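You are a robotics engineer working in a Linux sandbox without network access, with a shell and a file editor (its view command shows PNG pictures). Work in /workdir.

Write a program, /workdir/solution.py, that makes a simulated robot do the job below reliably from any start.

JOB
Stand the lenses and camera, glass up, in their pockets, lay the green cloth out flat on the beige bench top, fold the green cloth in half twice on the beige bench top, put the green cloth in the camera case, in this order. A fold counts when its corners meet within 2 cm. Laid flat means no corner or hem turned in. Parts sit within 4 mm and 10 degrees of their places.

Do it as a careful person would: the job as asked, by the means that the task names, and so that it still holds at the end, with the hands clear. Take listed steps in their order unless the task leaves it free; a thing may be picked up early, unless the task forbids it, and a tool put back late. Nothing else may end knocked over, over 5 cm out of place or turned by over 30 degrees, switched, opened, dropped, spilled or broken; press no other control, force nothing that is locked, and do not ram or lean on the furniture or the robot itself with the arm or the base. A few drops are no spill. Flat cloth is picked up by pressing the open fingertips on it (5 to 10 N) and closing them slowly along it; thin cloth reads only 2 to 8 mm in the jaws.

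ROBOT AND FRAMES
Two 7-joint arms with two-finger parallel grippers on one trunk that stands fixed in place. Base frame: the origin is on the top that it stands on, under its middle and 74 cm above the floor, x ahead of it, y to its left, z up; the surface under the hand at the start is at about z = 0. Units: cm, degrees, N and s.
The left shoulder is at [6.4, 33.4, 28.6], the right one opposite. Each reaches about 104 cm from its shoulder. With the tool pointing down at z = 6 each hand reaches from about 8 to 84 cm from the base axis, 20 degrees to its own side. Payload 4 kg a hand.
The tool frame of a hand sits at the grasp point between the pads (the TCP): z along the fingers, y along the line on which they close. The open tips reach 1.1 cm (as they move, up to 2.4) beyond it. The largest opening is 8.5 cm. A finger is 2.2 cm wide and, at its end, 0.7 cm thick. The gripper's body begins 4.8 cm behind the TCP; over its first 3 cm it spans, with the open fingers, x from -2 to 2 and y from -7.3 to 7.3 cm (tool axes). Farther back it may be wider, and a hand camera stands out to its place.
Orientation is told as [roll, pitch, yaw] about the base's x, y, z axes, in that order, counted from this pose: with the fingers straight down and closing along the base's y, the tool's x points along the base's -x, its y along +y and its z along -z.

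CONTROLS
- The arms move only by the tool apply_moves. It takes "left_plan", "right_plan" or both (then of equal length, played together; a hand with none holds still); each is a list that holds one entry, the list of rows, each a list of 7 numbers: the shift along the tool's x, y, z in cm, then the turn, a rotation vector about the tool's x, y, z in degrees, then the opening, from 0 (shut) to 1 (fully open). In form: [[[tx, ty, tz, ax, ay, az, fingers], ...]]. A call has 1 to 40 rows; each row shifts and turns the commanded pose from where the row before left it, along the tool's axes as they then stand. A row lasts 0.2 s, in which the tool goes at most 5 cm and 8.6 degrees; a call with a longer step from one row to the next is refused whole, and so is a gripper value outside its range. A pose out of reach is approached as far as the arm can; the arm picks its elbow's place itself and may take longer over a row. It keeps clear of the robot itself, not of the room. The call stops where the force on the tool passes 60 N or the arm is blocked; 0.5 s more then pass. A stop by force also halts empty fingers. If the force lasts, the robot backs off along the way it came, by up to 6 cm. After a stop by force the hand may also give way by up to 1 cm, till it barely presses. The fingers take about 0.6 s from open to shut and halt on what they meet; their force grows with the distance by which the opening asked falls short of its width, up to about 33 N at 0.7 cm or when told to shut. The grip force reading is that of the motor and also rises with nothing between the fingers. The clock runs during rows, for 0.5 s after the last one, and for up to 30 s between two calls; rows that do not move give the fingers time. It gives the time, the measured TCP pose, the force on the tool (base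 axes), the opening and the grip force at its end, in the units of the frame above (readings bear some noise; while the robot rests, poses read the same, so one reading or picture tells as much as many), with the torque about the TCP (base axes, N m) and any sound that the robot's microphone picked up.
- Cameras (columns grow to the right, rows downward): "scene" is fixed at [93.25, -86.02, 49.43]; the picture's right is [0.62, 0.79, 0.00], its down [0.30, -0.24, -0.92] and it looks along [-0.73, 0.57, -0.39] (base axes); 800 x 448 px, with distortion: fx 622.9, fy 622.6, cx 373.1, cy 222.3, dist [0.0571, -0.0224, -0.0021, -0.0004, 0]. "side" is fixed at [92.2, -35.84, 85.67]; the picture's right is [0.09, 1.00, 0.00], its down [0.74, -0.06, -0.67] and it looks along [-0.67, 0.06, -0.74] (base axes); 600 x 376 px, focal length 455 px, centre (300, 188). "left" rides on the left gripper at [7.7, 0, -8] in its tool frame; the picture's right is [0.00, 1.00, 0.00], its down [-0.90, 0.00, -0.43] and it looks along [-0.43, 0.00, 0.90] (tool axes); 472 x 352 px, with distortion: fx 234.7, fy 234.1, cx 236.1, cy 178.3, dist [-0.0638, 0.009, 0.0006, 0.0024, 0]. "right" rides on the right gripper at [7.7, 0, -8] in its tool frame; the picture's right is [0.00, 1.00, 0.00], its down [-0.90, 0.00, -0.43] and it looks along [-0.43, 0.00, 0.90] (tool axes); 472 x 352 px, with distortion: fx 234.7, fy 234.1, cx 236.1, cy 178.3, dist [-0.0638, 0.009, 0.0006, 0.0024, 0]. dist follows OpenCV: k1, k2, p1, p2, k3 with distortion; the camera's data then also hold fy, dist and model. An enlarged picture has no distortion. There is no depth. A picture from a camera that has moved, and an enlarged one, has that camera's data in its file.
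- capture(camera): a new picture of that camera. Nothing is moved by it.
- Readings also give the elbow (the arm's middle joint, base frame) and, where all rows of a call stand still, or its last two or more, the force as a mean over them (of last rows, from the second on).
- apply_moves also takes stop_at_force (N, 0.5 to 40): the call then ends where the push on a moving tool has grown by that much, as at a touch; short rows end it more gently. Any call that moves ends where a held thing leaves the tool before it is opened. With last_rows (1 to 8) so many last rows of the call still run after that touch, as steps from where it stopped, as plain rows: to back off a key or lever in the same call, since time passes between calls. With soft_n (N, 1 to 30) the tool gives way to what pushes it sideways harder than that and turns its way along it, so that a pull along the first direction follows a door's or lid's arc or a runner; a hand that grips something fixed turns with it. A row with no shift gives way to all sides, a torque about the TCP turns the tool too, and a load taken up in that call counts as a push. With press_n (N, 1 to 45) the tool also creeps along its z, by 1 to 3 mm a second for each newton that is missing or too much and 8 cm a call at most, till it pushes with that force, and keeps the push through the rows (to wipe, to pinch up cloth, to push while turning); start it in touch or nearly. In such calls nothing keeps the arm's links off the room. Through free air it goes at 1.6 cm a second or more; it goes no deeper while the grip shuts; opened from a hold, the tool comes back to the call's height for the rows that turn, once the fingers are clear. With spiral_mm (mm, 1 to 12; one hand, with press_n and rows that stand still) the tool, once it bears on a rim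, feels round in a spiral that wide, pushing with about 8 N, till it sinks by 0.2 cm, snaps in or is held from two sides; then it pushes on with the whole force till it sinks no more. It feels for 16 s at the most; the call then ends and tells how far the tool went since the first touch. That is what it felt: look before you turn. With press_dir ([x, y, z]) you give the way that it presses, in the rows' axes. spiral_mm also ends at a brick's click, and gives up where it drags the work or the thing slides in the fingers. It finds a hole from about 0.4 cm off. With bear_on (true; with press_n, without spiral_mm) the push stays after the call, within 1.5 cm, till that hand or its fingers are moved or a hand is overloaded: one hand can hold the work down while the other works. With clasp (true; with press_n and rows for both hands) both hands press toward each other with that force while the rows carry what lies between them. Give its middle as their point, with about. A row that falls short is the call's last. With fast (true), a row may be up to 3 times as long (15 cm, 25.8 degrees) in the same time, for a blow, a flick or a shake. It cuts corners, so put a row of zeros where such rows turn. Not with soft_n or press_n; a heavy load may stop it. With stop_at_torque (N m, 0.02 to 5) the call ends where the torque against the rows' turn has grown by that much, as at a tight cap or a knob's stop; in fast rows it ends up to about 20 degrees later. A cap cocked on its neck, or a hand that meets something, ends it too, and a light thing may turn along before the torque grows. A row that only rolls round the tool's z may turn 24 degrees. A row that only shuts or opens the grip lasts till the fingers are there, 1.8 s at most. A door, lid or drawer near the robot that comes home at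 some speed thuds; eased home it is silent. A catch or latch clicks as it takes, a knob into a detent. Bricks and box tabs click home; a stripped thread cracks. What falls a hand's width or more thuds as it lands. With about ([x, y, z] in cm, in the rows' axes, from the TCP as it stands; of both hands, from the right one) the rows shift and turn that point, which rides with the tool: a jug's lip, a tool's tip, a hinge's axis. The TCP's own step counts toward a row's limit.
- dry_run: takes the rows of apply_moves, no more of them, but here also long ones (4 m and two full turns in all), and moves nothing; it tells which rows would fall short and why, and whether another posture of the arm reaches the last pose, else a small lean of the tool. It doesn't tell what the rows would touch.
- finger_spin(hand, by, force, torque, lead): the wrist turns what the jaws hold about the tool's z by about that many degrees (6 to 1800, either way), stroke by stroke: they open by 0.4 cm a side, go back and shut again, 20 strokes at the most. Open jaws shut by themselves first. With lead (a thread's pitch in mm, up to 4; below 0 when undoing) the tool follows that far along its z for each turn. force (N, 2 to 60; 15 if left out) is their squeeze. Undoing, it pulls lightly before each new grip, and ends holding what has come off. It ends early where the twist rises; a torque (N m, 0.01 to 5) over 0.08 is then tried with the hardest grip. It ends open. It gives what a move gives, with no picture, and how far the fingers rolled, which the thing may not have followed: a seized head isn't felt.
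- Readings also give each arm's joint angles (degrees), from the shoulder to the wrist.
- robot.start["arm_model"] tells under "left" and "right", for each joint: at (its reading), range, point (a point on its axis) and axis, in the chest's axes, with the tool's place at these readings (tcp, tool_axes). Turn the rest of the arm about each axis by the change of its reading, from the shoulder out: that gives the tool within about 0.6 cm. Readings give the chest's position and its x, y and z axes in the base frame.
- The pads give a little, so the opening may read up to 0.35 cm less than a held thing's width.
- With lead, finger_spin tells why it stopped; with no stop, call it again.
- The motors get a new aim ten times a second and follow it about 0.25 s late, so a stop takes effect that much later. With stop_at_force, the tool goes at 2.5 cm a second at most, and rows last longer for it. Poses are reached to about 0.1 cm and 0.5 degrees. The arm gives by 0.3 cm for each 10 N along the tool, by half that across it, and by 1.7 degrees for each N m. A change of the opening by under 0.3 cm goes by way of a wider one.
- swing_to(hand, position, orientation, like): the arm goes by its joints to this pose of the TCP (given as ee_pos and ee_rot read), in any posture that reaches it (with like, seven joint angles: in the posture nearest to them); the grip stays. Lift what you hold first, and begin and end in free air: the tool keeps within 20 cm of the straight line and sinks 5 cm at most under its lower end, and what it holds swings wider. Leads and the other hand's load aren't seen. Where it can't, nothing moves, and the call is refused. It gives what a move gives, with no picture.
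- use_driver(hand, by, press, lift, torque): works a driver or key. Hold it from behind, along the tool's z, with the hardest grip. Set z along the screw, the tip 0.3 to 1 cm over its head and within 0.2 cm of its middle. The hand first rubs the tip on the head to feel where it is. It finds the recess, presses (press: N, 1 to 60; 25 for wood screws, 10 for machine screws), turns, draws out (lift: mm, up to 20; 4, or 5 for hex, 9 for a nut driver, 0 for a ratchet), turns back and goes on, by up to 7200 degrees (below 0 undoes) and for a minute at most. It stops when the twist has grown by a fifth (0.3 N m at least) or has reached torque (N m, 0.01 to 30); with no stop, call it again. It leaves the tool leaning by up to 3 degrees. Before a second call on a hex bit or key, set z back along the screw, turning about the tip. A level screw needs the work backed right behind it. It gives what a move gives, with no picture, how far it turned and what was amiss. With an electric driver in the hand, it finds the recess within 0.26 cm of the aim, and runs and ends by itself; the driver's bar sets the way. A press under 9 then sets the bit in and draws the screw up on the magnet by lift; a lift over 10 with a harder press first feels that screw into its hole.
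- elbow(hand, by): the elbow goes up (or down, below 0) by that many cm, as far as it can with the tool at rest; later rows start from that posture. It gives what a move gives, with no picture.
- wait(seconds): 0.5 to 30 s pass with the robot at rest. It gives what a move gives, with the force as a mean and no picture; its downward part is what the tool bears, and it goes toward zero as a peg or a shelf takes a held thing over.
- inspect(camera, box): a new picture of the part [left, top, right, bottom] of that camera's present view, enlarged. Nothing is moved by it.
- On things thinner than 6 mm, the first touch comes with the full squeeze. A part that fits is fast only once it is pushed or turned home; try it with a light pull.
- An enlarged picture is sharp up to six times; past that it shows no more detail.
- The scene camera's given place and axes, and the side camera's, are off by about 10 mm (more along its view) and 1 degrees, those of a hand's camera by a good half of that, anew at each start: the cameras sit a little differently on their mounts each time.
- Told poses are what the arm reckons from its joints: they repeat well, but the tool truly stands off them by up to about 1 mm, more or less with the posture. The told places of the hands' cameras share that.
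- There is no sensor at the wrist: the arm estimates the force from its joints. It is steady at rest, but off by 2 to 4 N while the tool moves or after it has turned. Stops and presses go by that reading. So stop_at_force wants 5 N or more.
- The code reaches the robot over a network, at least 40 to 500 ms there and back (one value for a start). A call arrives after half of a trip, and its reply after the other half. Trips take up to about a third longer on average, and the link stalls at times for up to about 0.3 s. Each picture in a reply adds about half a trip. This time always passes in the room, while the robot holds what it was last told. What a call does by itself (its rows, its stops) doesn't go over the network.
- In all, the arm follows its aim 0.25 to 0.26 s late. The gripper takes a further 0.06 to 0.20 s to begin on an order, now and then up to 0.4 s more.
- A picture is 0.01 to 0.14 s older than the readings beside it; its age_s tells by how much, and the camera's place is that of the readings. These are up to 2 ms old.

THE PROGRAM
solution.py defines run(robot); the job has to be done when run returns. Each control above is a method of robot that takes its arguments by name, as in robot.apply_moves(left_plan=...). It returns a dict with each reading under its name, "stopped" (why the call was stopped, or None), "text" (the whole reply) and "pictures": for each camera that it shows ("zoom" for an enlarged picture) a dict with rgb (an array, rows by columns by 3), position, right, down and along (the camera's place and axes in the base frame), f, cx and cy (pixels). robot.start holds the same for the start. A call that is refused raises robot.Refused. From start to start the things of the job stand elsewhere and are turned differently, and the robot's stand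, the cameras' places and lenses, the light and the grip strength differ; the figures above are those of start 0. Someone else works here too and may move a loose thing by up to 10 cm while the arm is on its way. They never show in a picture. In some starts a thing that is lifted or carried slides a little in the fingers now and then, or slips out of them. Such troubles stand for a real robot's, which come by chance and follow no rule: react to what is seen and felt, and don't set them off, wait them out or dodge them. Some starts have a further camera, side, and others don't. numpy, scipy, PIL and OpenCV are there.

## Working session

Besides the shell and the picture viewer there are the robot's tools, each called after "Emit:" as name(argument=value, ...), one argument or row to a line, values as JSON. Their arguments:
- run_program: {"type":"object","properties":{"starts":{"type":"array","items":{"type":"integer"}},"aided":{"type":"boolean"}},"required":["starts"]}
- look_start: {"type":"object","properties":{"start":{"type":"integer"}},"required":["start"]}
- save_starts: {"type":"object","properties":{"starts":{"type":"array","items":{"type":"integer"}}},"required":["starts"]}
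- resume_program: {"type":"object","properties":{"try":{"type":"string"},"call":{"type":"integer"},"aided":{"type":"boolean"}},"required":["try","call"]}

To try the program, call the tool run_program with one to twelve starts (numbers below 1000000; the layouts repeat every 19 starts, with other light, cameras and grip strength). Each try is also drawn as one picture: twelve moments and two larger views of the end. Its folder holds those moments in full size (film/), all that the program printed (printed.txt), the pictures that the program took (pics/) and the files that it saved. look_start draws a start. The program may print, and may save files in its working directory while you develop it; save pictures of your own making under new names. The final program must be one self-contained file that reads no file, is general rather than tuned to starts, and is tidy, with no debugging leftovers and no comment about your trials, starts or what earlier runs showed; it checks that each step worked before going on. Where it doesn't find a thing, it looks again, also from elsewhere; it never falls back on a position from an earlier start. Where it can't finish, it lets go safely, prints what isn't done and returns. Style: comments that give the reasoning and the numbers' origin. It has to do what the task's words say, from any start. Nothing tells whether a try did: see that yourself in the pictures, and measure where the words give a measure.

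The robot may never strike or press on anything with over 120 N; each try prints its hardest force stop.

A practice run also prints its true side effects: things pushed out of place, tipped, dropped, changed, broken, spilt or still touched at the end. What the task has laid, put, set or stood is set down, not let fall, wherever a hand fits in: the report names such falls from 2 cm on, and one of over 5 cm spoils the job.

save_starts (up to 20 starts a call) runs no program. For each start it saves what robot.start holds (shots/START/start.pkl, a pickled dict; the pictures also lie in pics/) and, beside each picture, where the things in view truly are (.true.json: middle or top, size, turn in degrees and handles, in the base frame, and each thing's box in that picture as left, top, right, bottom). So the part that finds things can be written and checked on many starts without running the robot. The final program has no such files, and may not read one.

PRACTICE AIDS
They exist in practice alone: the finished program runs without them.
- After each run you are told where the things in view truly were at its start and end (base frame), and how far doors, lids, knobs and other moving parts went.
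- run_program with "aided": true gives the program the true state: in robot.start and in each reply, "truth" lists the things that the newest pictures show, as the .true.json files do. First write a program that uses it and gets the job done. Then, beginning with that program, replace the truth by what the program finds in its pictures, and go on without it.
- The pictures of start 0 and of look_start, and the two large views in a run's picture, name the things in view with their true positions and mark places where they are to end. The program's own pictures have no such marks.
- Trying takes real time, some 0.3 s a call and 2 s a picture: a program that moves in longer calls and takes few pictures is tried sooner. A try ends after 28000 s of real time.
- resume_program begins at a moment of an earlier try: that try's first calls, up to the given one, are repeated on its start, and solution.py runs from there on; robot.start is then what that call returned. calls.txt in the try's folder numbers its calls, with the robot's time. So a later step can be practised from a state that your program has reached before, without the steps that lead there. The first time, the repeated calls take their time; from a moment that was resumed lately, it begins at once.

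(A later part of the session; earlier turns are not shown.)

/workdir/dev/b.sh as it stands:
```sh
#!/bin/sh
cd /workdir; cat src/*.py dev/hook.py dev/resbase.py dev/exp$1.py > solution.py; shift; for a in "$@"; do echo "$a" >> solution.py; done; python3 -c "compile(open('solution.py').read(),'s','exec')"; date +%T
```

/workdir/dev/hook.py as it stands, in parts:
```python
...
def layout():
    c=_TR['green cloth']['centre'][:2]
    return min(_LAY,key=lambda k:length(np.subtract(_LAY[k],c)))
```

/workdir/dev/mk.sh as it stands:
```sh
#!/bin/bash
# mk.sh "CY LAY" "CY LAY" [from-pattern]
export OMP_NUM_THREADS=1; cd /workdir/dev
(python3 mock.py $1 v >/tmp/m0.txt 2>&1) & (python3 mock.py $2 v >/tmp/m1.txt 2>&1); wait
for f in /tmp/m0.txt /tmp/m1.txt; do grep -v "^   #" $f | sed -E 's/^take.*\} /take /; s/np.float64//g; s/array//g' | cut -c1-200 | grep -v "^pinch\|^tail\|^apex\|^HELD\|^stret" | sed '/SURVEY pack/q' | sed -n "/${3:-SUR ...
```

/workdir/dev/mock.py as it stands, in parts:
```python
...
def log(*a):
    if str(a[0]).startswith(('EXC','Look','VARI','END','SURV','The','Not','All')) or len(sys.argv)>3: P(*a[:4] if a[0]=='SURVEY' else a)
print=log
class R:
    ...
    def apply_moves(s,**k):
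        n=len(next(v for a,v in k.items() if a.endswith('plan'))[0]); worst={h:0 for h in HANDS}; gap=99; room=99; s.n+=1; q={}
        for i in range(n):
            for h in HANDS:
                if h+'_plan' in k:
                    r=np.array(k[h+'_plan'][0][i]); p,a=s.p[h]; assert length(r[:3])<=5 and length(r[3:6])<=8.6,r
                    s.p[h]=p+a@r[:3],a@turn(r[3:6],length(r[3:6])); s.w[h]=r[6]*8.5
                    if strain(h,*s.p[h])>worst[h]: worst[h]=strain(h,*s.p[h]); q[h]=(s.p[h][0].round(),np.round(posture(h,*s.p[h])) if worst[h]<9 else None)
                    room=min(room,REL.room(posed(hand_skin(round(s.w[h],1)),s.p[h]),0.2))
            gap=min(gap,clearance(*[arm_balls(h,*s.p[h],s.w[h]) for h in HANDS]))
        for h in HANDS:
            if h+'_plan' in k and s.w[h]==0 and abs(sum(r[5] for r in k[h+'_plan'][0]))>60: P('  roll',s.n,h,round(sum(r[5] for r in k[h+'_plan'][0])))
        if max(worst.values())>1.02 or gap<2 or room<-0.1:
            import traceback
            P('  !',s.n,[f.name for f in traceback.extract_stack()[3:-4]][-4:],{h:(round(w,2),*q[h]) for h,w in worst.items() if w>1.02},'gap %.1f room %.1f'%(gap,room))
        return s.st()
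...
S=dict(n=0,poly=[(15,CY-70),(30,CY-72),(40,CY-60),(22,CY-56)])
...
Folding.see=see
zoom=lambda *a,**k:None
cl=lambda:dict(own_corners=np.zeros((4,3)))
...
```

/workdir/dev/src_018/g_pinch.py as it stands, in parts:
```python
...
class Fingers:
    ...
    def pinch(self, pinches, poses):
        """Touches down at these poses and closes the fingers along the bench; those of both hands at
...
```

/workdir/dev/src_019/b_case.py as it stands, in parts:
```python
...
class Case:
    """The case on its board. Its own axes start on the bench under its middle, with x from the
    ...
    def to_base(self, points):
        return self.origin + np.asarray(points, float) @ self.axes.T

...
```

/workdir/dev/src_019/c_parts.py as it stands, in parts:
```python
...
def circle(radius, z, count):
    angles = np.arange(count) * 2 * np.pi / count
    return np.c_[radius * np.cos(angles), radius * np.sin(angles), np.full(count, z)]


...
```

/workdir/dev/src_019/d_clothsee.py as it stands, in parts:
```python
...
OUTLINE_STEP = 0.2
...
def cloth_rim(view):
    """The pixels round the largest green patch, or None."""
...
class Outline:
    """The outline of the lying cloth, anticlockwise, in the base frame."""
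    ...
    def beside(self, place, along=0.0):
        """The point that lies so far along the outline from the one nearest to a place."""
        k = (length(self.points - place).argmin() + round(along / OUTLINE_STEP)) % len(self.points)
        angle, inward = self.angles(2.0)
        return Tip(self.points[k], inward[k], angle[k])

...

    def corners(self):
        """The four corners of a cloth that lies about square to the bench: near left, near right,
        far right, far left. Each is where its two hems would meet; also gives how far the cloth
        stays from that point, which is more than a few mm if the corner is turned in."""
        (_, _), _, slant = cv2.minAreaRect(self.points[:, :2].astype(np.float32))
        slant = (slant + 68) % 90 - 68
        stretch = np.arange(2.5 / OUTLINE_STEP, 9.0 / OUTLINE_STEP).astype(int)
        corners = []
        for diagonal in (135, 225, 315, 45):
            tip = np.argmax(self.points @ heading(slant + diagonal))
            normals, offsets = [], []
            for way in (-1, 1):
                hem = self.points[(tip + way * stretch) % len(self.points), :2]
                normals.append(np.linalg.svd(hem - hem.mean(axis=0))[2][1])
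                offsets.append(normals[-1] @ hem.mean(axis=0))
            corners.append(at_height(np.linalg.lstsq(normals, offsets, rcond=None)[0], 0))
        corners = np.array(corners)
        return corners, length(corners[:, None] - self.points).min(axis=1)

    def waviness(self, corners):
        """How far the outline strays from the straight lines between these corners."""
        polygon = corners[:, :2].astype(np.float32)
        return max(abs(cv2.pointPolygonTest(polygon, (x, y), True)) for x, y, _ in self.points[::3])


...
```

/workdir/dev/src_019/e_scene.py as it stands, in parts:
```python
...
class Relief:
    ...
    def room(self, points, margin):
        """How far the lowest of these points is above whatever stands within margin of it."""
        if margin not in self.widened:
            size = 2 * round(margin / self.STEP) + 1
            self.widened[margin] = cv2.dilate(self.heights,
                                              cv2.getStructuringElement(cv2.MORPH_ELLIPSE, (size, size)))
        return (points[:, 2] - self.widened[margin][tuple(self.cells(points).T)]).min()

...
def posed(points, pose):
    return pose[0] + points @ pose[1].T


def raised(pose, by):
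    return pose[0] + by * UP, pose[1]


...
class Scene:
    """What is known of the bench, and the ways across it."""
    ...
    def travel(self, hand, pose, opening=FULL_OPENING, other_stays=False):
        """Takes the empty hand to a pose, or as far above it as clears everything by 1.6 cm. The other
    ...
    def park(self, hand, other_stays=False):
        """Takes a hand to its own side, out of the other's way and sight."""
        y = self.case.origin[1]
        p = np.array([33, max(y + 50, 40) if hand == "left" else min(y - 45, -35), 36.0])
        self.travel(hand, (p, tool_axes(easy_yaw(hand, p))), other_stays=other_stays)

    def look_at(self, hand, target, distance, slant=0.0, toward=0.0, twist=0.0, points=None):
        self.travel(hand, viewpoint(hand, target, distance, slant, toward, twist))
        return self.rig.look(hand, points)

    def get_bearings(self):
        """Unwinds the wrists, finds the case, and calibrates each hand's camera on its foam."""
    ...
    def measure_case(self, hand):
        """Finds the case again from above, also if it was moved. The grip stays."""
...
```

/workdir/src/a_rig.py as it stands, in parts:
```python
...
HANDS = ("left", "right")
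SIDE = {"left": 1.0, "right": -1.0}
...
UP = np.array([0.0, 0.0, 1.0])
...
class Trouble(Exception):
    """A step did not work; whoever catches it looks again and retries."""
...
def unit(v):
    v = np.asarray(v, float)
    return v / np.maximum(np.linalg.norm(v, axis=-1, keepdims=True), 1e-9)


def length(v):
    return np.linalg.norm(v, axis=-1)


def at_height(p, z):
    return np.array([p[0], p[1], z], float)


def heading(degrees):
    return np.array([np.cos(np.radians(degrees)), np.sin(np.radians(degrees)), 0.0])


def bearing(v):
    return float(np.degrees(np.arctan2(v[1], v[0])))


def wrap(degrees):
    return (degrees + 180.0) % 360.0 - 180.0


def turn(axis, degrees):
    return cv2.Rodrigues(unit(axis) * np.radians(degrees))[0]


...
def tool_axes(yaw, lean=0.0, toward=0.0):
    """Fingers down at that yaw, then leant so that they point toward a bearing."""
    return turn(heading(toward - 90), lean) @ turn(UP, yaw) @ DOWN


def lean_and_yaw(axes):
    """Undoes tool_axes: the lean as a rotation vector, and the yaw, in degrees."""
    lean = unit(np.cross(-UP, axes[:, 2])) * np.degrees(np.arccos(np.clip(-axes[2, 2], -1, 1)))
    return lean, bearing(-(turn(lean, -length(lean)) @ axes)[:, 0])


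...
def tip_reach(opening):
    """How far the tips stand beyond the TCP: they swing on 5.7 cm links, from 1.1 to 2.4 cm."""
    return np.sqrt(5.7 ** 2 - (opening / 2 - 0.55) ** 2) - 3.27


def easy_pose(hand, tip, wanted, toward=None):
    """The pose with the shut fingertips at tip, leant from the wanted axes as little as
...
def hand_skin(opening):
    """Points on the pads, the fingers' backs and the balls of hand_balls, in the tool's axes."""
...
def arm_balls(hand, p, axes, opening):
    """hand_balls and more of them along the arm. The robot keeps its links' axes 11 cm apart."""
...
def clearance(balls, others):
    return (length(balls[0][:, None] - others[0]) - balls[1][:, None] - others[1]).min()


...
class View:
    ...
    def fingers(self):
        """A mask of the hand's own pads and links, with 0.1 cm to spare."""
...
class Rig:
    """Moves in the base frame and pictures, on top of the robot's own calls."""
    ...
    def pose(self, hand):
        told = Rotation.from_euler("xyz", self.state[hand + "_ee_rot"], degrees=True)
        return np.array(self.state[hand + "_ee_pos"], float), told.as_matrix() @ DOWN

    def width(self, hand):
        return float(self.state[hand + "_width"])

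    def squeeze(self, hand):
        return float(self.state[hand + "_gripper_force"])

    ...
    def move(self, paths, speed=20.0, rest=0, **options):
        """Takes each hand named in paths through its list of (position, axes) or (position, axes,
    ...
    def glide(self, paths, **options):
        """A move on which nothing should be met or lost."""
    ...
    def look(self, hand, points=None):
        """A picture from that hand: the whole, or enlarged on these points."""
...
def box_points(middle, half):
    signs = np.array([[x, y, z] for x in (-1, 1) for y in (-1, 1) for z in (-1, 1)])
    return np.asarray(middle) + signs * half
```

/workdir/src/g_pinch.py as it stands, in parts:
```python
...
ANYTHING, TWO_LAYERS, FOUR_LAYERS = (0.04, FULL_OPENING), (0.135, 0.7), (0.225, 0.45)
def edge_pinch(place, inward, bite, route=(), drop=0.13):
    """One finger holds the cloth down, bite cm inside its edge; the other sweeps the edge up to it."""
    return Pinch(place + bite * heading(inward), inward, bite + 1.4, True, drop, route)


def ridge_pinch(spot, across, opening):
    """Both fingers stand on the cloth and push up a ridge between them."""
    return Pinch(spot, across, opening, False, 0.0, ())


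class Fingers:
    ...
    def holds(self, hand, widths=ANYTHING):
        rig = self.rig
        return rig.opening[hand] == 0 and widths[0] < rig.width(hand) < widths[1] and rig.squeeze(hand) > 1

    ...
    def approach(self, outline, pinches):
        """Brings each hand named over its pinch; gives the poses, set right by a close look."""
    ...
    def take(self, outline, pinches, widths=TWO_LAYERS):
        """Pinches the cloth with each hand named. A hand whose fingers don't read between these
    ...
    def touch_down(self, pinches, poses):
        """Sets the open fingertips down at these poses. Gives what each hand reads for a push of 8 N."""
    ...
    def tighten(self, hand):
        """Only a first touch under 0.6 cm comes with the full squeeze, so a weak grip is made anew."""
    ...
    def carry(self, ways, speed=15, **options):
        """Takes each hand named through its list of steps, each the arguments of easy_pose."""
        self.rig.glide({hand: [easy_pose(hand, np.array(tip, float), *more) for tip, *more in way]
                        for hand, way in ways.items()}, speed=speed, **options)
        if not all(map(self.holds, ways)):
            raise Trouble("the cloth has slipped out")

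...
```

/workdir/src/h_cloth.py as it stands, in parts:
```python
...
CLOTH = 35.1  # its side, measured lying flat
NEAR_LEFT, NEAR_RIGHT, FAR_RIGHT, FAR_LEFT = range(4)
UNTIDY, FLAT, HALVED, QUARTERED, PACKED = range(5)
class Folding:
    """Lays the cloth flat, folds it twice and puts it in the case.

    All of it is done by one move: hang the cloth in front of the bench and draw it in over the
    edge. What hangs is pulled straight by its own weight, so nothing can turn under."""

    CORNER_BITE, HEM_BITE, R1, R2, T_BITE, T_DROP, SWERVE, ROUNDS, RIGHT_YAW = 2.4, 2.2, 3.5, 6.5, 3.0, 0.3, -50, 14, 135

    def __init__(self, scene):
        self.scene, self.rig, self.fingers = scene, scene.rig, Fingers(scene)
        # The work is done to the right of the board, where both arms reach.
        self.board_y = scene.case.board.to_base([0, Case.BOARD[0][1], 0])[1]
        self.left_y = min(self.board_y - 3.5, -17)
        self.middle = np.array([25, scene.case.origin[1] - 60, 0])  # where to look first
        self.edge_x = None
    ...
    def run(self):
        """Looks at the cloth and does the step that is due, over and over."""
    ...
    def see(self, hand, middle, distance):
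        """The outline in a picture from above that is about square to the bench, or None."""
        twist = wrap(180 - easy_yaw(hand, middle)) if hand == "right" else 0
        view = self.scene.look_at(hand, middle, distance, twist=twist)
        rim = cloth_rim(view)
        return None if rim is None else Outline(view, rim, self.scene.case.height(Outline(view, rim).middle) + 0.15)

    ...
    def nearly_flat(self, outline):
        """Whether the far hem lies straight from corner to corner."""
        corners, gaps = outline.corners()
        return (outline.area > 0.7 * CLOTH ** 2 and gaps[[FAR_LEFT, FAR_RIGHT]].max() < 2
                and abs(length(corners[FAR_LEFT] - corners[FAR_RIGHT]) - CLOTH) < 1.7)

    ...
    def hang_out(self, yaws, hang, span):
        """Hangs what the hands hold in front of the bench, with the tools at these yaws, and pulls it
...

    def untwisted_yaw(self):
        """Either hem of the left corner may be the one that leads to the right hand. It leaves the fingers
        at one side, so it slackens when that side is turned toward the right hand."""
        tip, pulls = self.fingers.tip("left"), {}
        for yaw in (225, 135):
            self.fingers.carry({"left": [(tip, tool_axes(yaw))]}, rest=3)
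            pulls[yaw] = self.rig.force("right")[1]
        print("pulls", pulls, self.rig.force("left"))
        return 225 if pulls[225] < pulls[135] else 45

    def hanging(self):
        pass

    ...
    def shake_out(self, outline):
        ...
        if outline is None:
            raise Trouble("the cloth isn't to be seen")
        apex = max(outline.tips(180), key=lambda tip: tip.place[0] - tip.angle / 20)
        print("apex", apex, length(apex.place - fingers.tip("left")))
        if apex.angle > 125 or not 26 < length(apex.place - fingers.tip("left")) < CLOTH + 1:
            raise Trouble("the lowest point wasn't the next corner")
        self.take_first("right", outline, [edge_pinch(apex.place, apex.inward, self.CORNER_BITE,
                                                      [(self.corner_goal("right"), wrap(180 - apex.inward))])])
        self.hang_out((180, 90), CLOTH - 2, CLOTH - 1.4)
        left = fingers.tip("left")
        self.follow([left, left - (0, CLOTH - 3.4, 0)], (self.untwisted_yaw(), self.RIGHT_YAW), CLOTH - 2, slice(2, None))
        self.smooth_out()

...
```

View /workdir/dev/m.png

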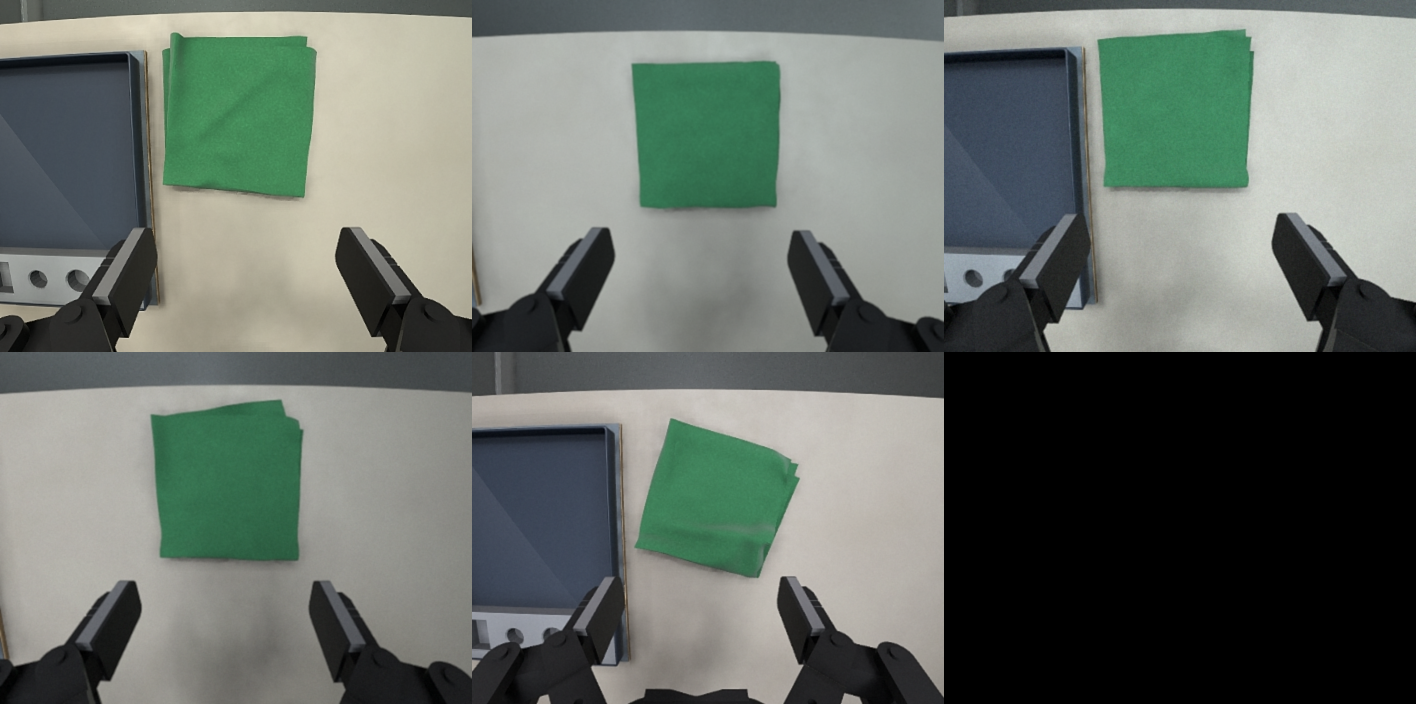

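```bash
cd /workdir; cp -r src dev/src_020
python3 - <<'E'
import re
p='src/h_cloth.py'; s=open(p).read()
a=s.index('    def untwisted_yaw'); b=s.index('    def hanging(self)')
s=s[:a]+s[b:]
s=s.replace("(self.untwisted_yaw(), self.RIGHT_YAW)","(self.LEFT_YAW, 135)").replace("ROUNDS, RIGHT_YAW = 2.4, 2.2, 3.5, 6.5, 3.0, 0.3, -50, 14, 135","ROUNDS, LEFT_YAW = 2.6, 2.2, 3.5, 6.5, 3.0, 0.3, -50, 14, 45")
s=s.replace("self.hang_out((180, 90), CLOTH - 2, CLOTH - 1.4)","self.hang_out((self.LEFT_YAW + 45, 90), CLOTH - 2, CLOTH - 1.4)")
open(p,'w').write(s)
p='src/d_clothsee.py'; s=open(p).read()
s=s.replace("def corners(self):","def corners(self, skip=2.5):").replace("np.arange(2.5 / OUTLINE_STEP, 9.0 / OUTLINE_STEP)","np.arange(skip / OUTLINE_STEP, (skip + 6.5) / OUTLINE_STEP)")
open(p,'w').write(s)
E
cat > dev/exp13.py <<'E'

def clamp_pose(tip, inward, lean, opening=0.0):
    """The pose, pointing down and toward that bearing, that has the end of the lower pad at tip."""
    axes = tool_axes(inward - 90, lean, inward)
    return tip - axes @ (0, -opening / 2, tip_reach(opening)), axes, opening

_G=Fingers
class Fingers(_G):
    def peek(self,hand='right',at=None):
        self.rig.look(hand,box_points(self.tip(hand)+UP if at is None else at,3.5)); cl()
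    def slide(self, outline, pinch, shift, turned):
        rig, pinches = self.rig, {"right": pinch}
        push = self.touch_down(pinches, self.approach(outline, pinches))["right"]
        p, axes = rig.pose("right")
        rig.move({"right": [(p + shift, turn(UP, turned) @ axes)]}, speed=6, rest=1, press_n=push, press_dir=(-axes[2]).tolist())
        rig.move({"right": [raised(rig.pose("right"), 4)]}, speed=10)
    def clamp(self, edge, widths):
        rig = self.rig
        way = [clamp_pose(edge + (out, 0, up), 180, lean, opening) for out, up, lean, opening in (
            (4.4, 4, 25, 8.5), (4.4, -1.5, 25, 8.5), (3.3, -3.4, 34, 8.5), (0.8, -4.5, 42, 8.5), (0.8, -1.5, 42, 8.5), (0.8, 1.1, 42, 8.5),
            (0.8, 1.1, 38, 5.5), (0.8, 1.1, 34, 2.5), (0.8, 1.1, 30, 0))]
        self.scene.travel("right", way[0][:2]); log('CLAMP',edge); self.peek(at=edge+(1,0,0))
        rig.glide({"right": way[1:4]}, speed=8, rest=1); self.peek(at=edge+(1,0,-2)); zoom(rig,edge,9,tag='clamp')
        rig.glide({"right": way[4:5]}, speed=5); self.peek(at=edge+(1,0,0))
        rig.glide({"right": way[5:6]}, speed=5); self.peek(at=edge+(1,0,1)); zoom(rig,edge,9,tag='clamp')
        rig.glide({"right": way[6:]}, speed=5, rest=1)
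        self.tighten("right"); self.peek(); zoom(rig,edge,9,tag='clamp')
        print("pinch", "right", rig.width("right"), rig.squeeze("right"), self.tip("right"))
        if not self.holds("right"):
            raise Trouble("the corner isn't in the fingers")
_F=Folding
class Folding(_F):
    ROUNDS=30; last='heap'; n=0; m=0; OVER=3.7
    def judge(self,o):
        s=_F.judge(self,o); t=cl(); c,g=o.corners(); k=np.array(t['own_corners']); D=np.sort(length(k[:,None]-k),axis=1)
        log('SURVEY',self.last,'->',s,'miss %.1f'%(D[:,1].max() if self.last=='halve' else D.max()),'area %.0f'%o.area,'gaps',g,'sides',length(c-np.roll(c,-1,0)),'wav %.2f'%o.waviness(c),c[:,:2].round(1).tolist())
        if self.last in('quarter','pack') and D.max()<7:
            z=1.3*(self.last=='pack'); i=length(c-k.mean(0)).argmin(); inward=bearing(o.middle-c[i]); q=at_height(c[i]+1.4*heading(inward),z)
            self.scene.look_at('right',q,20,45*(z==0),inward,points=q+circle(4.5,0,12))
            if self.last=='quarter': s=QUARTERED if D.max()<3.5 else 0
        if s==PACKED: s=0
        T=_t.time()-_T0
        if T>TMAX and s!=QUARTERED or s==0 and T>TMAX-(1000 if self.last in('quarter','pack') or not self.nearly_flat(o) else 600): raise SystemExit
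        return s
    def push_out(self, outline, k, inward, depth):
        corner = outline.corners()[0][k]
        spot = corner + depth * heading(inward)
        goal = np.array([self.edge_x + self.OVER - depth, min(spot[1], self.board_y - 15), 0])
        self.fingers.slide(outline, ridge_pinch(spot, inward + 90, 8.0)._replace(upright=True), goal - spot, wrap(180 - inward))
        self.middle = goal + turn(UP, 180 - inward) @ (outline.middle - spot)
        outline = self.see("right", (self.middle + goal) / 2, 34)
        c = outline.corners(5.0)[0]; log('PUSHED',c.round(1).tolist(),self.edge_x); cl()
        return outline, c
    def quarter(self,outline):
        Folding.last='quarter'; rig,fingers=self.rig,self.fingers
        v=('clamp','clamp','clamp','pinch')[(KEY+self.n)%4]; self.n+=1; self.OVER=(3.7,4.3)[KEY%4==1]; log('VARIANT',v,self.OVER)
        c=outline.corners()[0]
        diagonal=lambda c:bearing(unit(c[NEAR_LEFT]-c[FAR_LEFT])+unit(c[FAR_RIGHT]-c[FAR_LEFT]))
        if v=='clamp':
            outline,c=self.push_out(outline,FAR_LEFT,diagonal(c),7.5)
        end=unit(c[FAR_LEFT]-c[NEAR_LEFT]); LB=2.8
        way=(CLOTH-2,(self.edge_x-CLOTH+2.3,self.left_y-2.2,4))
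        left=edge_pinch(outline.beside(c[NEAR_LEFT]+2.2*end).place,bearing(end)-90,LB,drop=0.2)
        route=self.routes([left.spot,left.spot+13.4*end],*way)['left']
        left=left._replace(route=[(place,tr-route[0][1]) for place,tr in (*route[:3:2],route[-1],(np.array([self.edge_x-4,self.left_y-2.2,2]),0))])
        if v=='clamp':
            bite=c[FAR_LEFT,0]-self.edge_x-1.1
            fingers.clamp(np.array([self.edge_x,c[FAR_LEFT,1],0]),TWO_LAYERS)
            fingers.take(outline,{'left':left},(0.225,0.6)); lean=30; z=1.4
        else:
            bite=3.2
            fingers.take(outline,{'left':left,'right':edge_pinch(outline.beside(c[FAR_LEFT]).place,diagonal(c),bite,[(np.array([26,self.left_y-30,4]),0)],drop=0.2)},(0.2,0.6)); lean=5; z=1.8; bite+=0.4
            fingers.peek()
        fingers.peek('left'); log('HELD','pick',[fingers.tip(h).round(2).tolist() for h in HANDS],bite)
        routes=self.routes(list(map(fingers.tip,HANDS)),*way)
        la=turn(UP,-routes['left'][0][1])@rig.pose('left')[1]
        ways={'left':[(place,turn(UP,tr)@la,tr) for place,tr in routes['left']],
              'right':[(place,tool_axes(90+tr/2,25,90+tr),tr) for place,tr in routes['right']]}
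        fingers.carry({h:s[:3] for h,s in ways.items()},rest=2)
        zoom(rig,sum(map(fingers.tip,HANDS))/2-13*UP,32,tag='hang')
        fingers.carry({h:s[3:] for h,s in ways.items()},rest=1)
        zoom(rig,(42,self.left_y-9,0),24,tag='drawn')
        ra=tool_axes(45,lean,135); x0=self.edge_x-CLOTH+2.3
        tips={h:fingers.tip(h) for h in HANDS}
        fingers.carry({h:[(at_height(tips[h]+(dx,0,0),up),la if h=='left' else a,0) for dx,up,a in ((13,14,ways['right'][-1][1]),(21.5,8,ra))] for h in HANDS},rest=1)
        zoom(rig,(46,self.left_y-9,3),18,tag='over')
        seen={h:self.corner_below(h) for h in HANDS}; log('BELOW',seen); cl()
        back=bearing(seen['right']-seen['left'])-90
        goal={'left':at_height(seen['left']+(LB+0.4)*heading(back)+2.2*heading(back+90),1.8),'right':at_height(seen['right']+bite*heading(back-45),z)}
        fingers.carry({'left':[(goal['left'],turn(UP,back-180)@la,0)],'right':[(goal['right'],turn(UP,back-180)@ra,back-45)]},speed=8,rest=1)
        log('HELD','placed',[fingers.tip(h).round(2).tolist() for h in HANDS]); fingers.peek(); fingers.peek('left'); zoom(rig,(50,self.left_y-9,0),14,tag='placed')
        p,a=rig.pose('left'); out=-heading(back-45); tip=fingers.tip('right'); lean=length(lean_and_yaw(rig.pose('right')[1])[0])
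        rig.move({'left':[(p-d*heading(back)+up*UP,a,o) for d,up,o in ((0,0,1.2),(0,0,4.0),(2.7,0.2,4.0),(3.5,0.2,4.0),(3.5,8,4.0))],
                  'right':[clamp_pose(tip+d*out+up*UP,back-45,lean,o) for d,up,o in ((0.3,0,1.0),(1.5,0,2.4),(3.2,-0.2,2.0),(4.5,-0.4,2.0),(5,8,2.0))]},speed=8)
        self.middle=(seen['left']+seen['right'])/2+CLOTH/4*heading(back)
    def corner_below(self,hand):
        view=self.rig.look(hand); rim=cloth_rim(view)
        outline=Outline(view,rim,0.25); points=outline.points; tip=self.fingers.tip(hand)
        guess=np.array([self.edge_x-1.5,tip[1]+2*SIDE[hand],0])
        k=np.argmax(points@heading(45*SIDE[hand])-99*(length(points-guess)>5.5))
        normals, offsets = [], []
        for way in (-1, 1):
            hem = points[(k + way * np.arange(5,20)) % len(points), :2]
            normals.append(np.linalg.svd(hem - hem.mean(axis=0))[2][1])
            offsets.append(normals[-1] @ hem.mean(axis=0))
        corner=at_height(np.linalg.lstsq(normals, offsets, rcond=None)[0], 0); log('corner',hand,points[k],corner,guess)
        if length(points[k]-guess)>5.5: return guess
        return corner if length(corner-points[k])<1.2 else points[k]
    def pack(self,outline):
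        Folding.last='pack'; scene,rig,fingers=self.scene,self.rig,self.fingers; self.OVER=4.3
        scene.measure_case('left'); scene.park('left')
        bay=scene.case.to_base([*np.mean(Case.BAY,axis=0),Case.BAY_Z])
        c=outline.corners()[0]
        outline,c=self.push_out(outline,FAR_RIGHT,bearing(c[NEAR_LEFT]-c[FAR_RIGHT]),11)
        corner=c[c[:,0].argmax()]; bite=corner[0]-self.edge_x-1.1
        fingers.clamp(np.array([self.edge_x,corner[1],0]),FOUR_LAYERS)
        trail=bearing(scene.case.axes[:,0])-45; half=CLOTH/4*2**.5
        end=bay-(half-bite-0.5)*heading(trail)+1.3*UP; tip=fingers.tip('right'); hang=2*half-bite
        fingers.carry({'right':[(at_height(tip-(4,0,0),hang/2),tool_axes(90,15,180)),(at_height(tip-(4,0,0),hang+5),tool_axes(90))]},rest=1)
        zoom(rig,fingers.tip('right')-10*UP,22,tag='phang')
        fingers.carry({'right':[(at_height(end+31*heading(trail),hang+5),tool_axes(trail-90)),(at_height(end+30*heading(trail),hang+1.8),tool_axes(trail-90))]},rest=2)
        zoom(rig,fingers.tip('right')-10*UP,22,tag='phang')
        fingers.carry({'right':[(at_height(end+24*heading(trail),hang),tool_axes(trail-90)),(end+3*heading(trail)+1.5*UP,tool_axes(trail-90,22,trail),trail),(end,tool_axes(trail-90,22,trail),trail)]},speed=12,rest=1)
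        log('HELD','packed',fingers.tip('right')); fingers.peek(); zoom(rig,bay,18,tag='plaid')
        tip=fingers.tip('right'); lean=length(lean_and_yaw(rig.pose('right')[1])[0])
        rig.move({'right':[clamp_pose(tip-d*heading(trail)+up*UP,trail,lean,o) for d,up,o in ((0.3,0,1.0),(1.5,0,2.2),(3,0.2,2.0),(3,8,2.0))]},speed=8)
        self.middle=at_height(bay,0)
def _w(n):
    def f(self,*a):
        Folding.last=n; return getattr(_F,n)(self,*a)
    setattr(Folding,n,f)
for n in 'shake_out lay_again halve'.split(): _w(n)
def go(robot):
    global KEY
    for t in robot.start.get('truth',[]):
        if 'centre' in t: _TR[t['name']]=t
    KEY=layout()
    rig=Rig(robot); scene=Scene(rig); scene.get_bearings(); f=Folding(scene)
    f.run(); log('END',f.stage)
TMAX=1800
E
python3 - <<'E'
p='/workdir/dev/mock.py'; s=open(p).read()
s=s.replace("zoom=lambda","""if hasattr(Fingers,'slide'):
    _sl=Fingers.slide
    def sl(self,o,pinch,shift,turned,*a):
        _sl(self,o,pinch,shift,turned,*a); S['poly']=[pinch.spot+shift+turn(UP,turned)@(at_height(q,0)-pinch.spot) for q in S['poly']]
    Fingers.slide=sl
    def cb(self,hand,*a):
        y=self.left_y; S['poly']=[(38.5,y),(38.5,y-17.5),(56,y-17.5),(56,y)]
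        return np.array([56,y-17.5*(hand=='right'),0])
    Folding.corner_below=cb
zoom=lambda""")
open(p,'w').write(s)
E
dev/b.sh 13; cd dev; ./mk.sh "-9 0" "21 0" "SURVEY halve"; ./mk.sh "-9 3" "21 3" "SURVEY heap"
```

```text
10:56:18
SURVEY halve -> 2
VARIANT clamp 3.7
take 1.3930191453535543 [(([ 0., -0.,  0.]), 174.99999999999955)]
PUSHED [[48.9, -23.7, 0.0], [24.1, -48.6, 0.0], [36.4, -60.9, 0.0], [61.2, -36.0, 0.0]] 57.5
CLAMP [ 57.5  -36.04   0.  ]
  ! 71 ['run', 'quarter', 'clamp', 'glide'] {} gap 28.6 room -5.0
  ! 72 ['run', 'quarter', 'clamp', 'glide'] {} gap 29.7 room -4.0
  ! 73 ['run', 'quarter', 'clamp', 'glide'] {'right': ((1.05), ([ 56., -36.,   5.]), ([ -2.,  77.,   0.,  32.,   2., 113., -87.]))} gap 29.3 room -1.1
  ! 74 ['run', 'quarter', 'clamp', 'glide'] {'right': ((1.03), ([ 56., -36.,   5.]), ([ -2.,  77.,   0.,  33.,   2., 111., -87.]))} gap 28.8 room 0.6
take 13.038543610030233 [(([-10.39,  -6.59,   0.  ]), 135.28681689140183)]
  ! 80 ['run', 'quarter', 'carry', 'glide'] {} gap -2.3 room 3.4
BELOW {'left': ([ 56. , -24.5,   0. ]), 'right': ([ 56., -42.,   0.])}
  ! 84 ['run', 'quarter'] {'left': (9.0, ([ 56., -26.,   4.]), None)} gap 4.1 room 0.6
  ! 85 ['survey', 'make_room', 'travel', 'glide'] {'left': (9.0, ([ 56., -26.,  12.]), None)} gap 6.8 room 9.7
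SURVEY quarter -> 3
take 1.3792670074117546 [(([ 0., -0.,  0.]), 135.0)]
PUSHED [[49.4, -23.6, 0.0], [37.1, -36.0, 0.0], [49.4, -48.4, 0.0], [61.8, -36.0, 0.0]] 57.5
CLAMP [ 57.5 -36.    0. ]
  ! 98 ['run', 'pack', 'clamp', 'glide'] {} gap 55.0 room -5.0
  ! 99 ['run', 'pack', 'clamp', 'glide'] {} gap 55.0 room -4.3
  ! 100 ['run', 'pack', 'clamp', 'glide'] {'right': ((1.05), ([ 56., -36.,   5.]), ([ -2.,  77.,   0.,  32.,   2., 113., -88.]))} gap 55.0 room -1.1
  ! 101 ['run', 'pack', 'clamp', 'glide'] {'right': ((1.03), ([ 56., -36.,   5.]), ([ -2.,  77.,   0.,  33.,   2., 111., -88.]))} gap 55.0 room 0.6
  roll 103 right -135
SURVEY pack -> 0

SURVEY halve -> 2
VARIANT clamp 3.7
take 1.3862718782688246 [(([ 0., -0.,  0.]), 175.00000000000023)]
PUSHED [[48.9, -16.2, 0.0], [24.1, -41.1, 0.0], [36.4, -53.4, 0.0], [61.2, -28.5, 0.0]] 57.5
CLAMP [ 57.5  -28.54   0.  ]
  ! 71 ['run', 'quarter', 'clamp', 'glide'] {} gap 31.7 room -5.0
  ! 72 ['run', 'quarter', 'clamp', 'glide'] {'right': ((1.02), ([ 56., -29.,   2.]), ([  4.,  79.,   0.,  32.,  -3., 111., -94.]))} gap 32.8 room -4.0
  ! 73 ['run', 'quarter', 'clamp', 'glide'] {'right': ((1.06), ([ 56., -29.,   5.]), ([  4.,  77.,   0.,  32.,  -3., 113., -94.]))} gap 32.5 room -1.1
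  ! 74 ['run', 'quarter', 'clamp', 'glide'] {'right': ((1.03), ([ 56., -29.,   5.]), ([  4.,  77.,   0.,  32.,  -3., 112., -94.]))} gap 31.9 room 0.6
take 12.904784441321969 [(([-10.39,  -6.59,   0.  ]), 135.28681689140186)]
BELOW {'left': ([ 56., -17.,   0.]), 'right': ([ 56. , -34.5,   0. ])}
SURVEY quarter -> 3
take 1.3556231928143416 [(([ 0., -0.,  0.]), 135.0)]
PUSHED [[49.4, -14.3, 0.0], [37.1, -26.7, 0.0], [49.4, -39.1, 0.0], [61.8, -26.7, 0.0]] 57.5
CLAMP [ 57.5  -26.72   0.  ]
  ! 97 ['run', 'pack', 'clamp', 'glide'] {} gap 54.8 room -5.0
  ! 98 ['run', 'pack', 'clamp', 'glide'] {'right': ((1.03), ([ 56., -27.,   2.]), ([  5.,  80.,   0.,  31.,  -4., 111., -95.]))} gap 54.8 room -4.0
  ! 99 ['run', 'pack', 'clamp', 'glide'] {'right': ((1.07), ([ 56., -27.,   5.]), ([  5.,  77.,   0.,  31.,  -4., 113., -95.]))} gap 54.8 room -1.1
  ! 100 ['run', 'pack', 'clamp', 'glide'] {'right': ((1.04), ([ 56., -27.,   5.]), ([  5.,  77.,   0.,  31.,  -4., 112., -95.]))} gap 54.8 room 0.6
  roll 102 right -135
  ! 104 ['run', 'pack'] {'right': ((1.07), ([32., 29., 13.]), ([ 74.,  71.,   0.,  18.,  15.,  99., -28.]))} gap 4.6 room 1.1
  ! 106 ['see', 'look_at', 'travel', 'glide'] {'right': ((1.07), ([32., 29., 13.]), ([ 74.,  71.,   0.,  18.,  15.,  99., -28.]))} gap 4.5 room 9.1
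  ! 107 ['travel', 'park', 'travel', 'glide'] {'right': ((1.02), ([ 33., -31.,  35.]), ([  4.,  -6.,   0., 105.,   0.,  80.,  -8.]))} gap 8.5 room 17.4
SURVEY pack -> 0

SURVEY heap -> 0
take 0.979822757207943 [(([-0.54,  1.6 ,  0.  ]), 108.6926186571612)]
take 21.64872076373438 [(([-19.62,  -4.24,   0.  ]), 107.35755278656119)]
  roll 18 left -70
take 1.2289722017162659 [(([ 0.05,  1.86, -0.  ]), 88.5490729797319)]
  roll 29 left 92
  ! 33 ['shake_out', 'smooth_out', 'rel', 'release'] {'left': ((1.11), ([ 17., -26.,   3.]), ([ 80.,  45.,   0., 103.,  18.,   7.,  37.]))} gap 2.0 room 0.2
  ! 34 ['survey', 'make_room', 'travel', 'glide'] {'left': ((1.06), ([ 17., -25.,  13.]), ([ 80.,  34.,   0., 105.,  13.,  11.,  43.]))} gap 2.0 room 9.5
SURVEY shake_out -> 0
take 10.05528481206175 [(([-12.  ,   2.04,   0.  ]), 90.21748553462989), (([ 0.  ,  2.07, -0.  ]), 89.99999999999956)]
  ! 47 ['lay_again', 'smooth_out', 'rel', 'release'] {'left': ((1.04), ([ 18., -25.,   3.]), ([ 75.,  46.,   0., 102., -34.,  10.,  48.]))} gap 4.9 room 0.2
SURVEY lay_again -> 1
take 2.676025820524062 [(([ 0., -0.,  0.]), 89.9999999999997), (([ 0., -0.,  0.]), 89.9999999999997)]
SURVEY halve -> 2
VARIANT pinch 3.7
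take 31.878145825968087 [(([-20.04, -13.47,   0.  ]), 130.58003770015733), (([ 0.22,  2.48, -0.  ]), 84.99999999999952)]
BELOW {'left': ([ 56. , -24.5,   0. ]), 'right': ([ 56., -42.,   0.])}
SURVEY quarter -> 3
take 1.3792670074117546 [(([ 0., -0.,  0.]), 135.0)]
PUSHED [[49.4, -23.6, 0.0], [37.1, -36.0, 0.0], [49.4, -48.4, 0.0], [61.8, -36.0, 0.0]] 57.5
CLAMP [ 57.5 -36.    0. ]
  ! 89 ['run', 'pack', 'clamp', 'glide'] {} gap 55.0 room -5.0
  ! 90 ['run', 'pack', 'clamp', 'glide'] {} gap 55.0 room -4.0
  ! 91 ['run', 'pack', 'clamp', 'glide'] {'right': ((1.05), ([ 56., -36.,   5.]), ([ -2.,  77.,   0.,  32.,   2., 113., -88.]))} gap 55.0 room -1.1
  ! 92 ['run', 'pack', 'clamp', 'glide'] {'right': ((1.03), ([ 56., -36.,   5.]), ([ -2.,  77.,   0.,  33.,   2., 111., -88.]))} gap 55.0 room 0.6
  roll 94 right -135
SURVEY pack -> 0

SURVEY heap -> 0
take 1.6606924219062442 [(([-0.54,  1.6 ,  0.  ]), 108.69261865716118)]
take 4.970356747167337 [(([-8.17, -0.66,  0.  ]), 107.16884404837599)]
  roll 18 left -72
take 1.3750029313153438 [(([ 0.05,  1.86, -0.  ]), 88.5490729797319)]
  roll 29 left 90
SURVEY shake_out -> 0
take 2.7924386768115363 [(([-0.  ,  2.07,  0.  ]), 90.00000000000006), (([-0.  ,  2.07,  0.  ]), 90.00000000000006)]
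SURVEY lay_again -> 1
take 2.7953440395385316 [(([ 0., -0.,  0.]), 90.00000000000007), (([ 0., -0.,  0.]), 90.00000000000007)]
SURVEY halve -> 2
VARIANT pinch 3.7
take 32.45139081168063 [(([-17.01, -10.86,   0.  ]), 130.48117342487356), (([12.17,  1.4 , -0.  ]), 84.73813185068283)]
  ! 73 ['run', 'quarter', 'carry', 'glide'] {} gap 1.1 room 5.0
BELOW {'left': ([ 56., -17.,   0.]), 'right': ([ 56. , -34.5,   0. ])}
  ! 74 ['run', 'quarter', 'carry', 'glide'] {} gap 1.7 room 1.4
SURVEY quarter -> 3
take 1.3556231928143416 [(([ 0., -0.,  0.]), 135.0)]
PUSHED [[49.4, -14.3, 0.0], [37.1, -26.7, 0.0], [49.4, -39.1, 0.0], [61.8, -26.7, 0.0]] 57.5
CLAMP [ 57.5  -26.72   0.  ]
  ! 88 ['run', 'pack', 'clamp', 'glide'] {} gap 54.8 room -5.0
  ! 89 ['run', 'pack', 'clamp', 'glide'] {'right': ((1.03), ([ 56., -27.,   2.]), ([  5.,  80.,   0.,  31.,  -4., 111., -95.]))} gap 54.8 room -4.0
  ! 90 ['run', 'pack', 'clamp', 'glide'] {'right': ((1.07), ([ 56., -27.,   5.]), ([  5.,  77.,   0.,  31.,  -4., 113., -95.]))} gap 54.8 room -1.1
  ! 91 ['run', 'pack', 'clamp', 'glide'] {'right': ((1.04), ([ 56., -27.,   5.]), ([  5.,  77.,   0.,  31.,  -4., 112., -95.]))} gap 54.8 room 0.6
  roll 93 right -135
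  ! 95 ['run', 'pack'] {'right': ((1.07), ([32., 29., 13.]), ([ 74.,  71.,   0.,  18.,  15.,  99., -28.]))} gap 4.6 room 1.1
  ! 97 ['see', 'look_at', 'travel', 'glide'] {'right': ((1.07), ([32., 29., 13.]), ([ 74.,  71.,   0.,  18.,  15.,  99., -28.]))} gap 4.5 room 9.1
  ! 98 ['travel', 'park', 'travel', 'glide'] {'right': ((1.02), ([ 33., -31.,  35.]), ([  4.,  -6.,   0., 105.,   0.,  80.,  -8.]))} gap 8.5 room 17.4
SURVEY pack -> 0
```

```bash
cd /workdir; python3 - <<'E'
p='/workdir/dev/mock.py'; s=open(p).read()
s=s.replace("            gap=min(gap,clearance(*[arm_balls(h,*s.p[h],s.w[h]) for h in HANDS]))\n","""            B=[arm_balls(h,*s.p[h],s.w[h]) for h in HANDS]; G=length(B[0][0][:,None]-B[1][0])-B[0][1][:,None]-B[1][1]
            if G.min()<gap: gap=G.min(); i0,i1=np.unravel_index(G.argmin(),G.shape); where=(int(i0),B[0][0][i0].round(),int(i1),B[1][0][i1].round(),s.p['left'][0].round(),lean_and_yaw(s.p['left'][1])[0].round())
""").replace("%(gap,room))","%(gap,room),where if gap<2 else '')").replace("room=min(room,REL.room(posed(hand_skin(round(s.w[h],1)),s.p[h]),0.2))","pts=posed(hand_skin(round(s.w[h],1)),s.p[h]); room=min(room,REL.room(pts+99*np.outer(pts[:,0]>58,UP),0.2))")
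open(p,'w').write(s)
p='/workdir/dev/exp13.py'; s=open(p).read()
s=s.replace("(0.8, -1.5, 42, 8.5), (0.8, 1.1, 42, 8.5),\n            (0.8, 1.1, 38, 5.5), (0.8, 1.1, 34, 2.5)","(0.8, -1.5, 40, 8.5), (0.8, 1.1, 37, 8.5),\n            (0.8, 1.1, 35, 5.5), (0.8, 1.1, 33, 2.5)").replace("self.edge_x-4,self.left_y-2.2,2","self.edge_x-1,self.left_y-2.2,2")
s=s.replace("rig.move({'left':[(p-d*heading(back)+up*UP,a,o)","rig.move({'left':[(*easy_pose('left',fingers.tip('left')-d*heading(back)+up*UP,a,0),o)")
open(p,'w').write(s)
E
dev/b.sh 13; cd dev; sed -i 's/cut -c1-200/cut -c1-260/' mk.sh; ./mk.sh "-9 0" "21 3" "SURVEY halve"
```

```text
10:57:05
SURVEY halve -> 2
VARIANT clamp 3.7
take 1.3930191453535543 [(([ 0., -0.,  0.]), 174.99999999999955)]
PUSHED [[48.9, -23.7, 0.0], [24.1, -48.6, 0.0], [36.4, -60.9, 0.0], [61.2, -36.0, 0.0]] 57.5
CLAMP [ 57.5  -36.04   0.  ]
take 13.038543610030038 [(([-10.39,  -6.59,   0.  ]), 135.28681689140183)]
  ! 80 ['run', 'quarter', 'carry', 'glide'] {} gap -2.3 room 4.1 (11, ([ 30., -31.,  49.]), 18, ([ 25., -39.,  48.]), ([ 54., -28.,  30.]), ([  8., -52.,   0.]))
BELOW {'left': ([ 56. , -24.5,   0. ]), 'right': ([ 56., -42.,   0.])}
SURVEY quarter -> 3
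take 1.3792670074117546 [(([ 0., -0.,  0.]), 135.0)]
PUSHED [[49.4, -23.6, 0.0], [37.1, -36.0, 0.0], [49.4, -48.4, 0.0], [61.8, -36.0, 0.0]] 57.5
CLAMP [ 57.5 -36.    0. ]
  roll 103 right -135
SURVEY pack -> 0

SURVEY halve -> 2
VARIANT pinch 3.7
take 32.45139081168063 [(([-17.01, -10.86,   0.  ]), 130.48117342487356), (([12.17,  1.4 , -0.  ]), 84.73813185068283)]
  ! 73 ['run', 'quarter', 'carry', 'glide'] {} gap 1.1 room 5.0 (6, ([ 47., -23.,  22.]), 7, ([ 46., -28.,  22.]), ([ 46., -18.,  10.]), ([-20.,   4.,   0.]))
BELOW {'left': ([ 56., -17.,   0.]), 'right': ([ 56. , -34.5,   0. ])}
  ! 74 ['run', 'quarter', 'carry', 'glide'] {} gap 1.7 room 1.4 (6, ([ 47., -23.,  21.]), 7, ([ 48., -29.,  21.]), ([ 47., -18.,   9.]), ([-20.,   4.,   0.]))
SURVEY quarter -> 3
take 1.3556231928143416 [(([ 0., -0.,  0.]), 135.0)]
PUSHED [[49.4, -14.3, 0.0], [37.1, -26.7, 0.0], [49.4, -39.1, 0.0], [61.8, -26.7, 0.0]] 57.5
CLAMP [ 57.5  -26.72   0.  ]
  roll 93 right -135
  ! 95 ['run', 'pack'] {'right': ((1.07), ([32., 29., 13.]), ([ 74.,  71.,   0.,  18.,  15.,  99., -28.]))} gap 4.6 room 1.1 
  ! 97 ['see', 'look_at', 'travel', 'glide'] {'right': ((1.07), ([32., 29., 13.]), ([ 74.,  71.,   0.,  18.,  15.,  99., -28.]))} gap 4.5 room 9.1 
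  ! 98 ['travel', 'park', 'travel', 'glide'] {'right': ((1.02), ([ 33., -31.,  35.]), ([  4.,  -6.,   0., 105.,   0.,  80.,  -8.]))} gap 8.5 room 17.4 
SURVEY pack -> 0
```

```bash
cd /workdir; python3 - <<'E'
p='/workdir/dev/exp13.py'; s=open(p).read()
s=s.replace("[(place,turn(UP,tr)@la,tr) for place,tr in routes['left']]","[(place,turn(UP,tr)@la,-25) for place,tr in routes['left']]").replace("lean=5;","lean=12;")
s=s.replace("(*route[:3:2],route[-1],(np.array","(route[0],route[-1],(np.array")
open(p,'w').write(s)
E
dev/b.sh 13; cd dev; ./mk.sh "-9 0" "-9 3" "SURVEY halve"; ./mk.sh "21 0" "21 3" "SURVEY halve" | grep '!'
```

```text
10:57:29
SURVEY halve -> 2
VARIANT clamp 3.7
take 1.3930191453535543 [(([ 0., -0.,  0.]), 174.99999999999955)]
PUSHED [[48.9, -23.7, 0.0], [24.1, -48.6, 0.0], [36.4, -60.9, 0.0], [61.2, -36.0, 0.0]] 57.5
CLAMP [ 57.5  -36.04   0.  ]
take 13.038543610030038 [(([-10.39,  -6.59,   0.  ]), 135.28681689140183)]
BELOW {'left': ([ 56. , -24.5,   0. ]), 'right': ([ 56., -42.,   0.])}
SURVEY quarter -> 3
take 1.3792670074117546 [(([ 0., -0.,  0.]), 135.0)]
PUSHED [[49.4, -23.6, 0.0], [37.1, -36.0, 0.0], [49.4, -48.4, 0.0], [61.8, -36.0, 0.0]] 57.5
CLAMP [ 57.5 -36.    0. ]
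  roll 103 right -135
SURVEY pack -> 0

SURVEY halve -> 2
VARIANT pinch 3.7
take 31.878145825968087 [(([-20.04, -13.47,   0.  ]), 130.58003770015733), (([ 0.22,  2.48, -0.  ]), 84.99999999999952)]
BELOW {'left': ([ 56. , -24.5,   0. ]), 'right': ([ 56., -42.,   0.])}
SURVEY quarter -> 3
take 1.3792670074117546 [(([ 0., -0.,  0.]), 135.0)]
PUSHED [[49.4, -23.6, 0.0], [37.1, -36.0, 0.0], [49.4, -48.4, 0.0], [61.8, -36.0, 0.0]] 57.5
CLAMP [ 57.5 -36.    0. ]
  roll 94 right -135
SURVEY pack -> 0

  ! 104 ['run', 'pack'] {'right': ((1.07), ([32., 29., 13.]), ([ 74.,  71.,   0.,  18.,  15.,  99., -28.]))} gap 4.6 room 1.1 
  ! 106 ['see', 'look_at', 'travel', 'glide'] {'right': ((1.07), ([32., 29., 13.]), ([ 74.,  71.,   0.,  18.,  15.,  99., -28.]))} gap 4.5 room 9.1 
  ! 107 ['travel', 'park', 'travel', 'glide'] {'right': ((1.02), ([ 33., -31.,  35.]), ([  4.,  -6.,   0., 105.,   0.,  80.,  -8.]))} gap 8.5 room 17.4 
  ! 95 ['run', 'pack'] {'right': ((1.07), ([32., 29., 13.]), ([ 74.,  71.,   0.,  18.,  15.,  99., -28.]))} gap 4.6 room 1.1 
  ! 97 ['see', 'look_at', 'travel', 'glide'] {'right': ((1.07), ([32., 29., 13.]), ([ 74.,  71.,   0.,  18.,  15.,  99., -28.]))} gap 4.5 room 9.1 
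  ! 98 ['travel', 'park', 'travel', 'glide'] {'right': ((1.02), ([ 33., -31.,  35.]), ([  4.,  -6.,   0., 105.,   0.,  80.,  -8.]))} gap 8.5 room 17.4 
```

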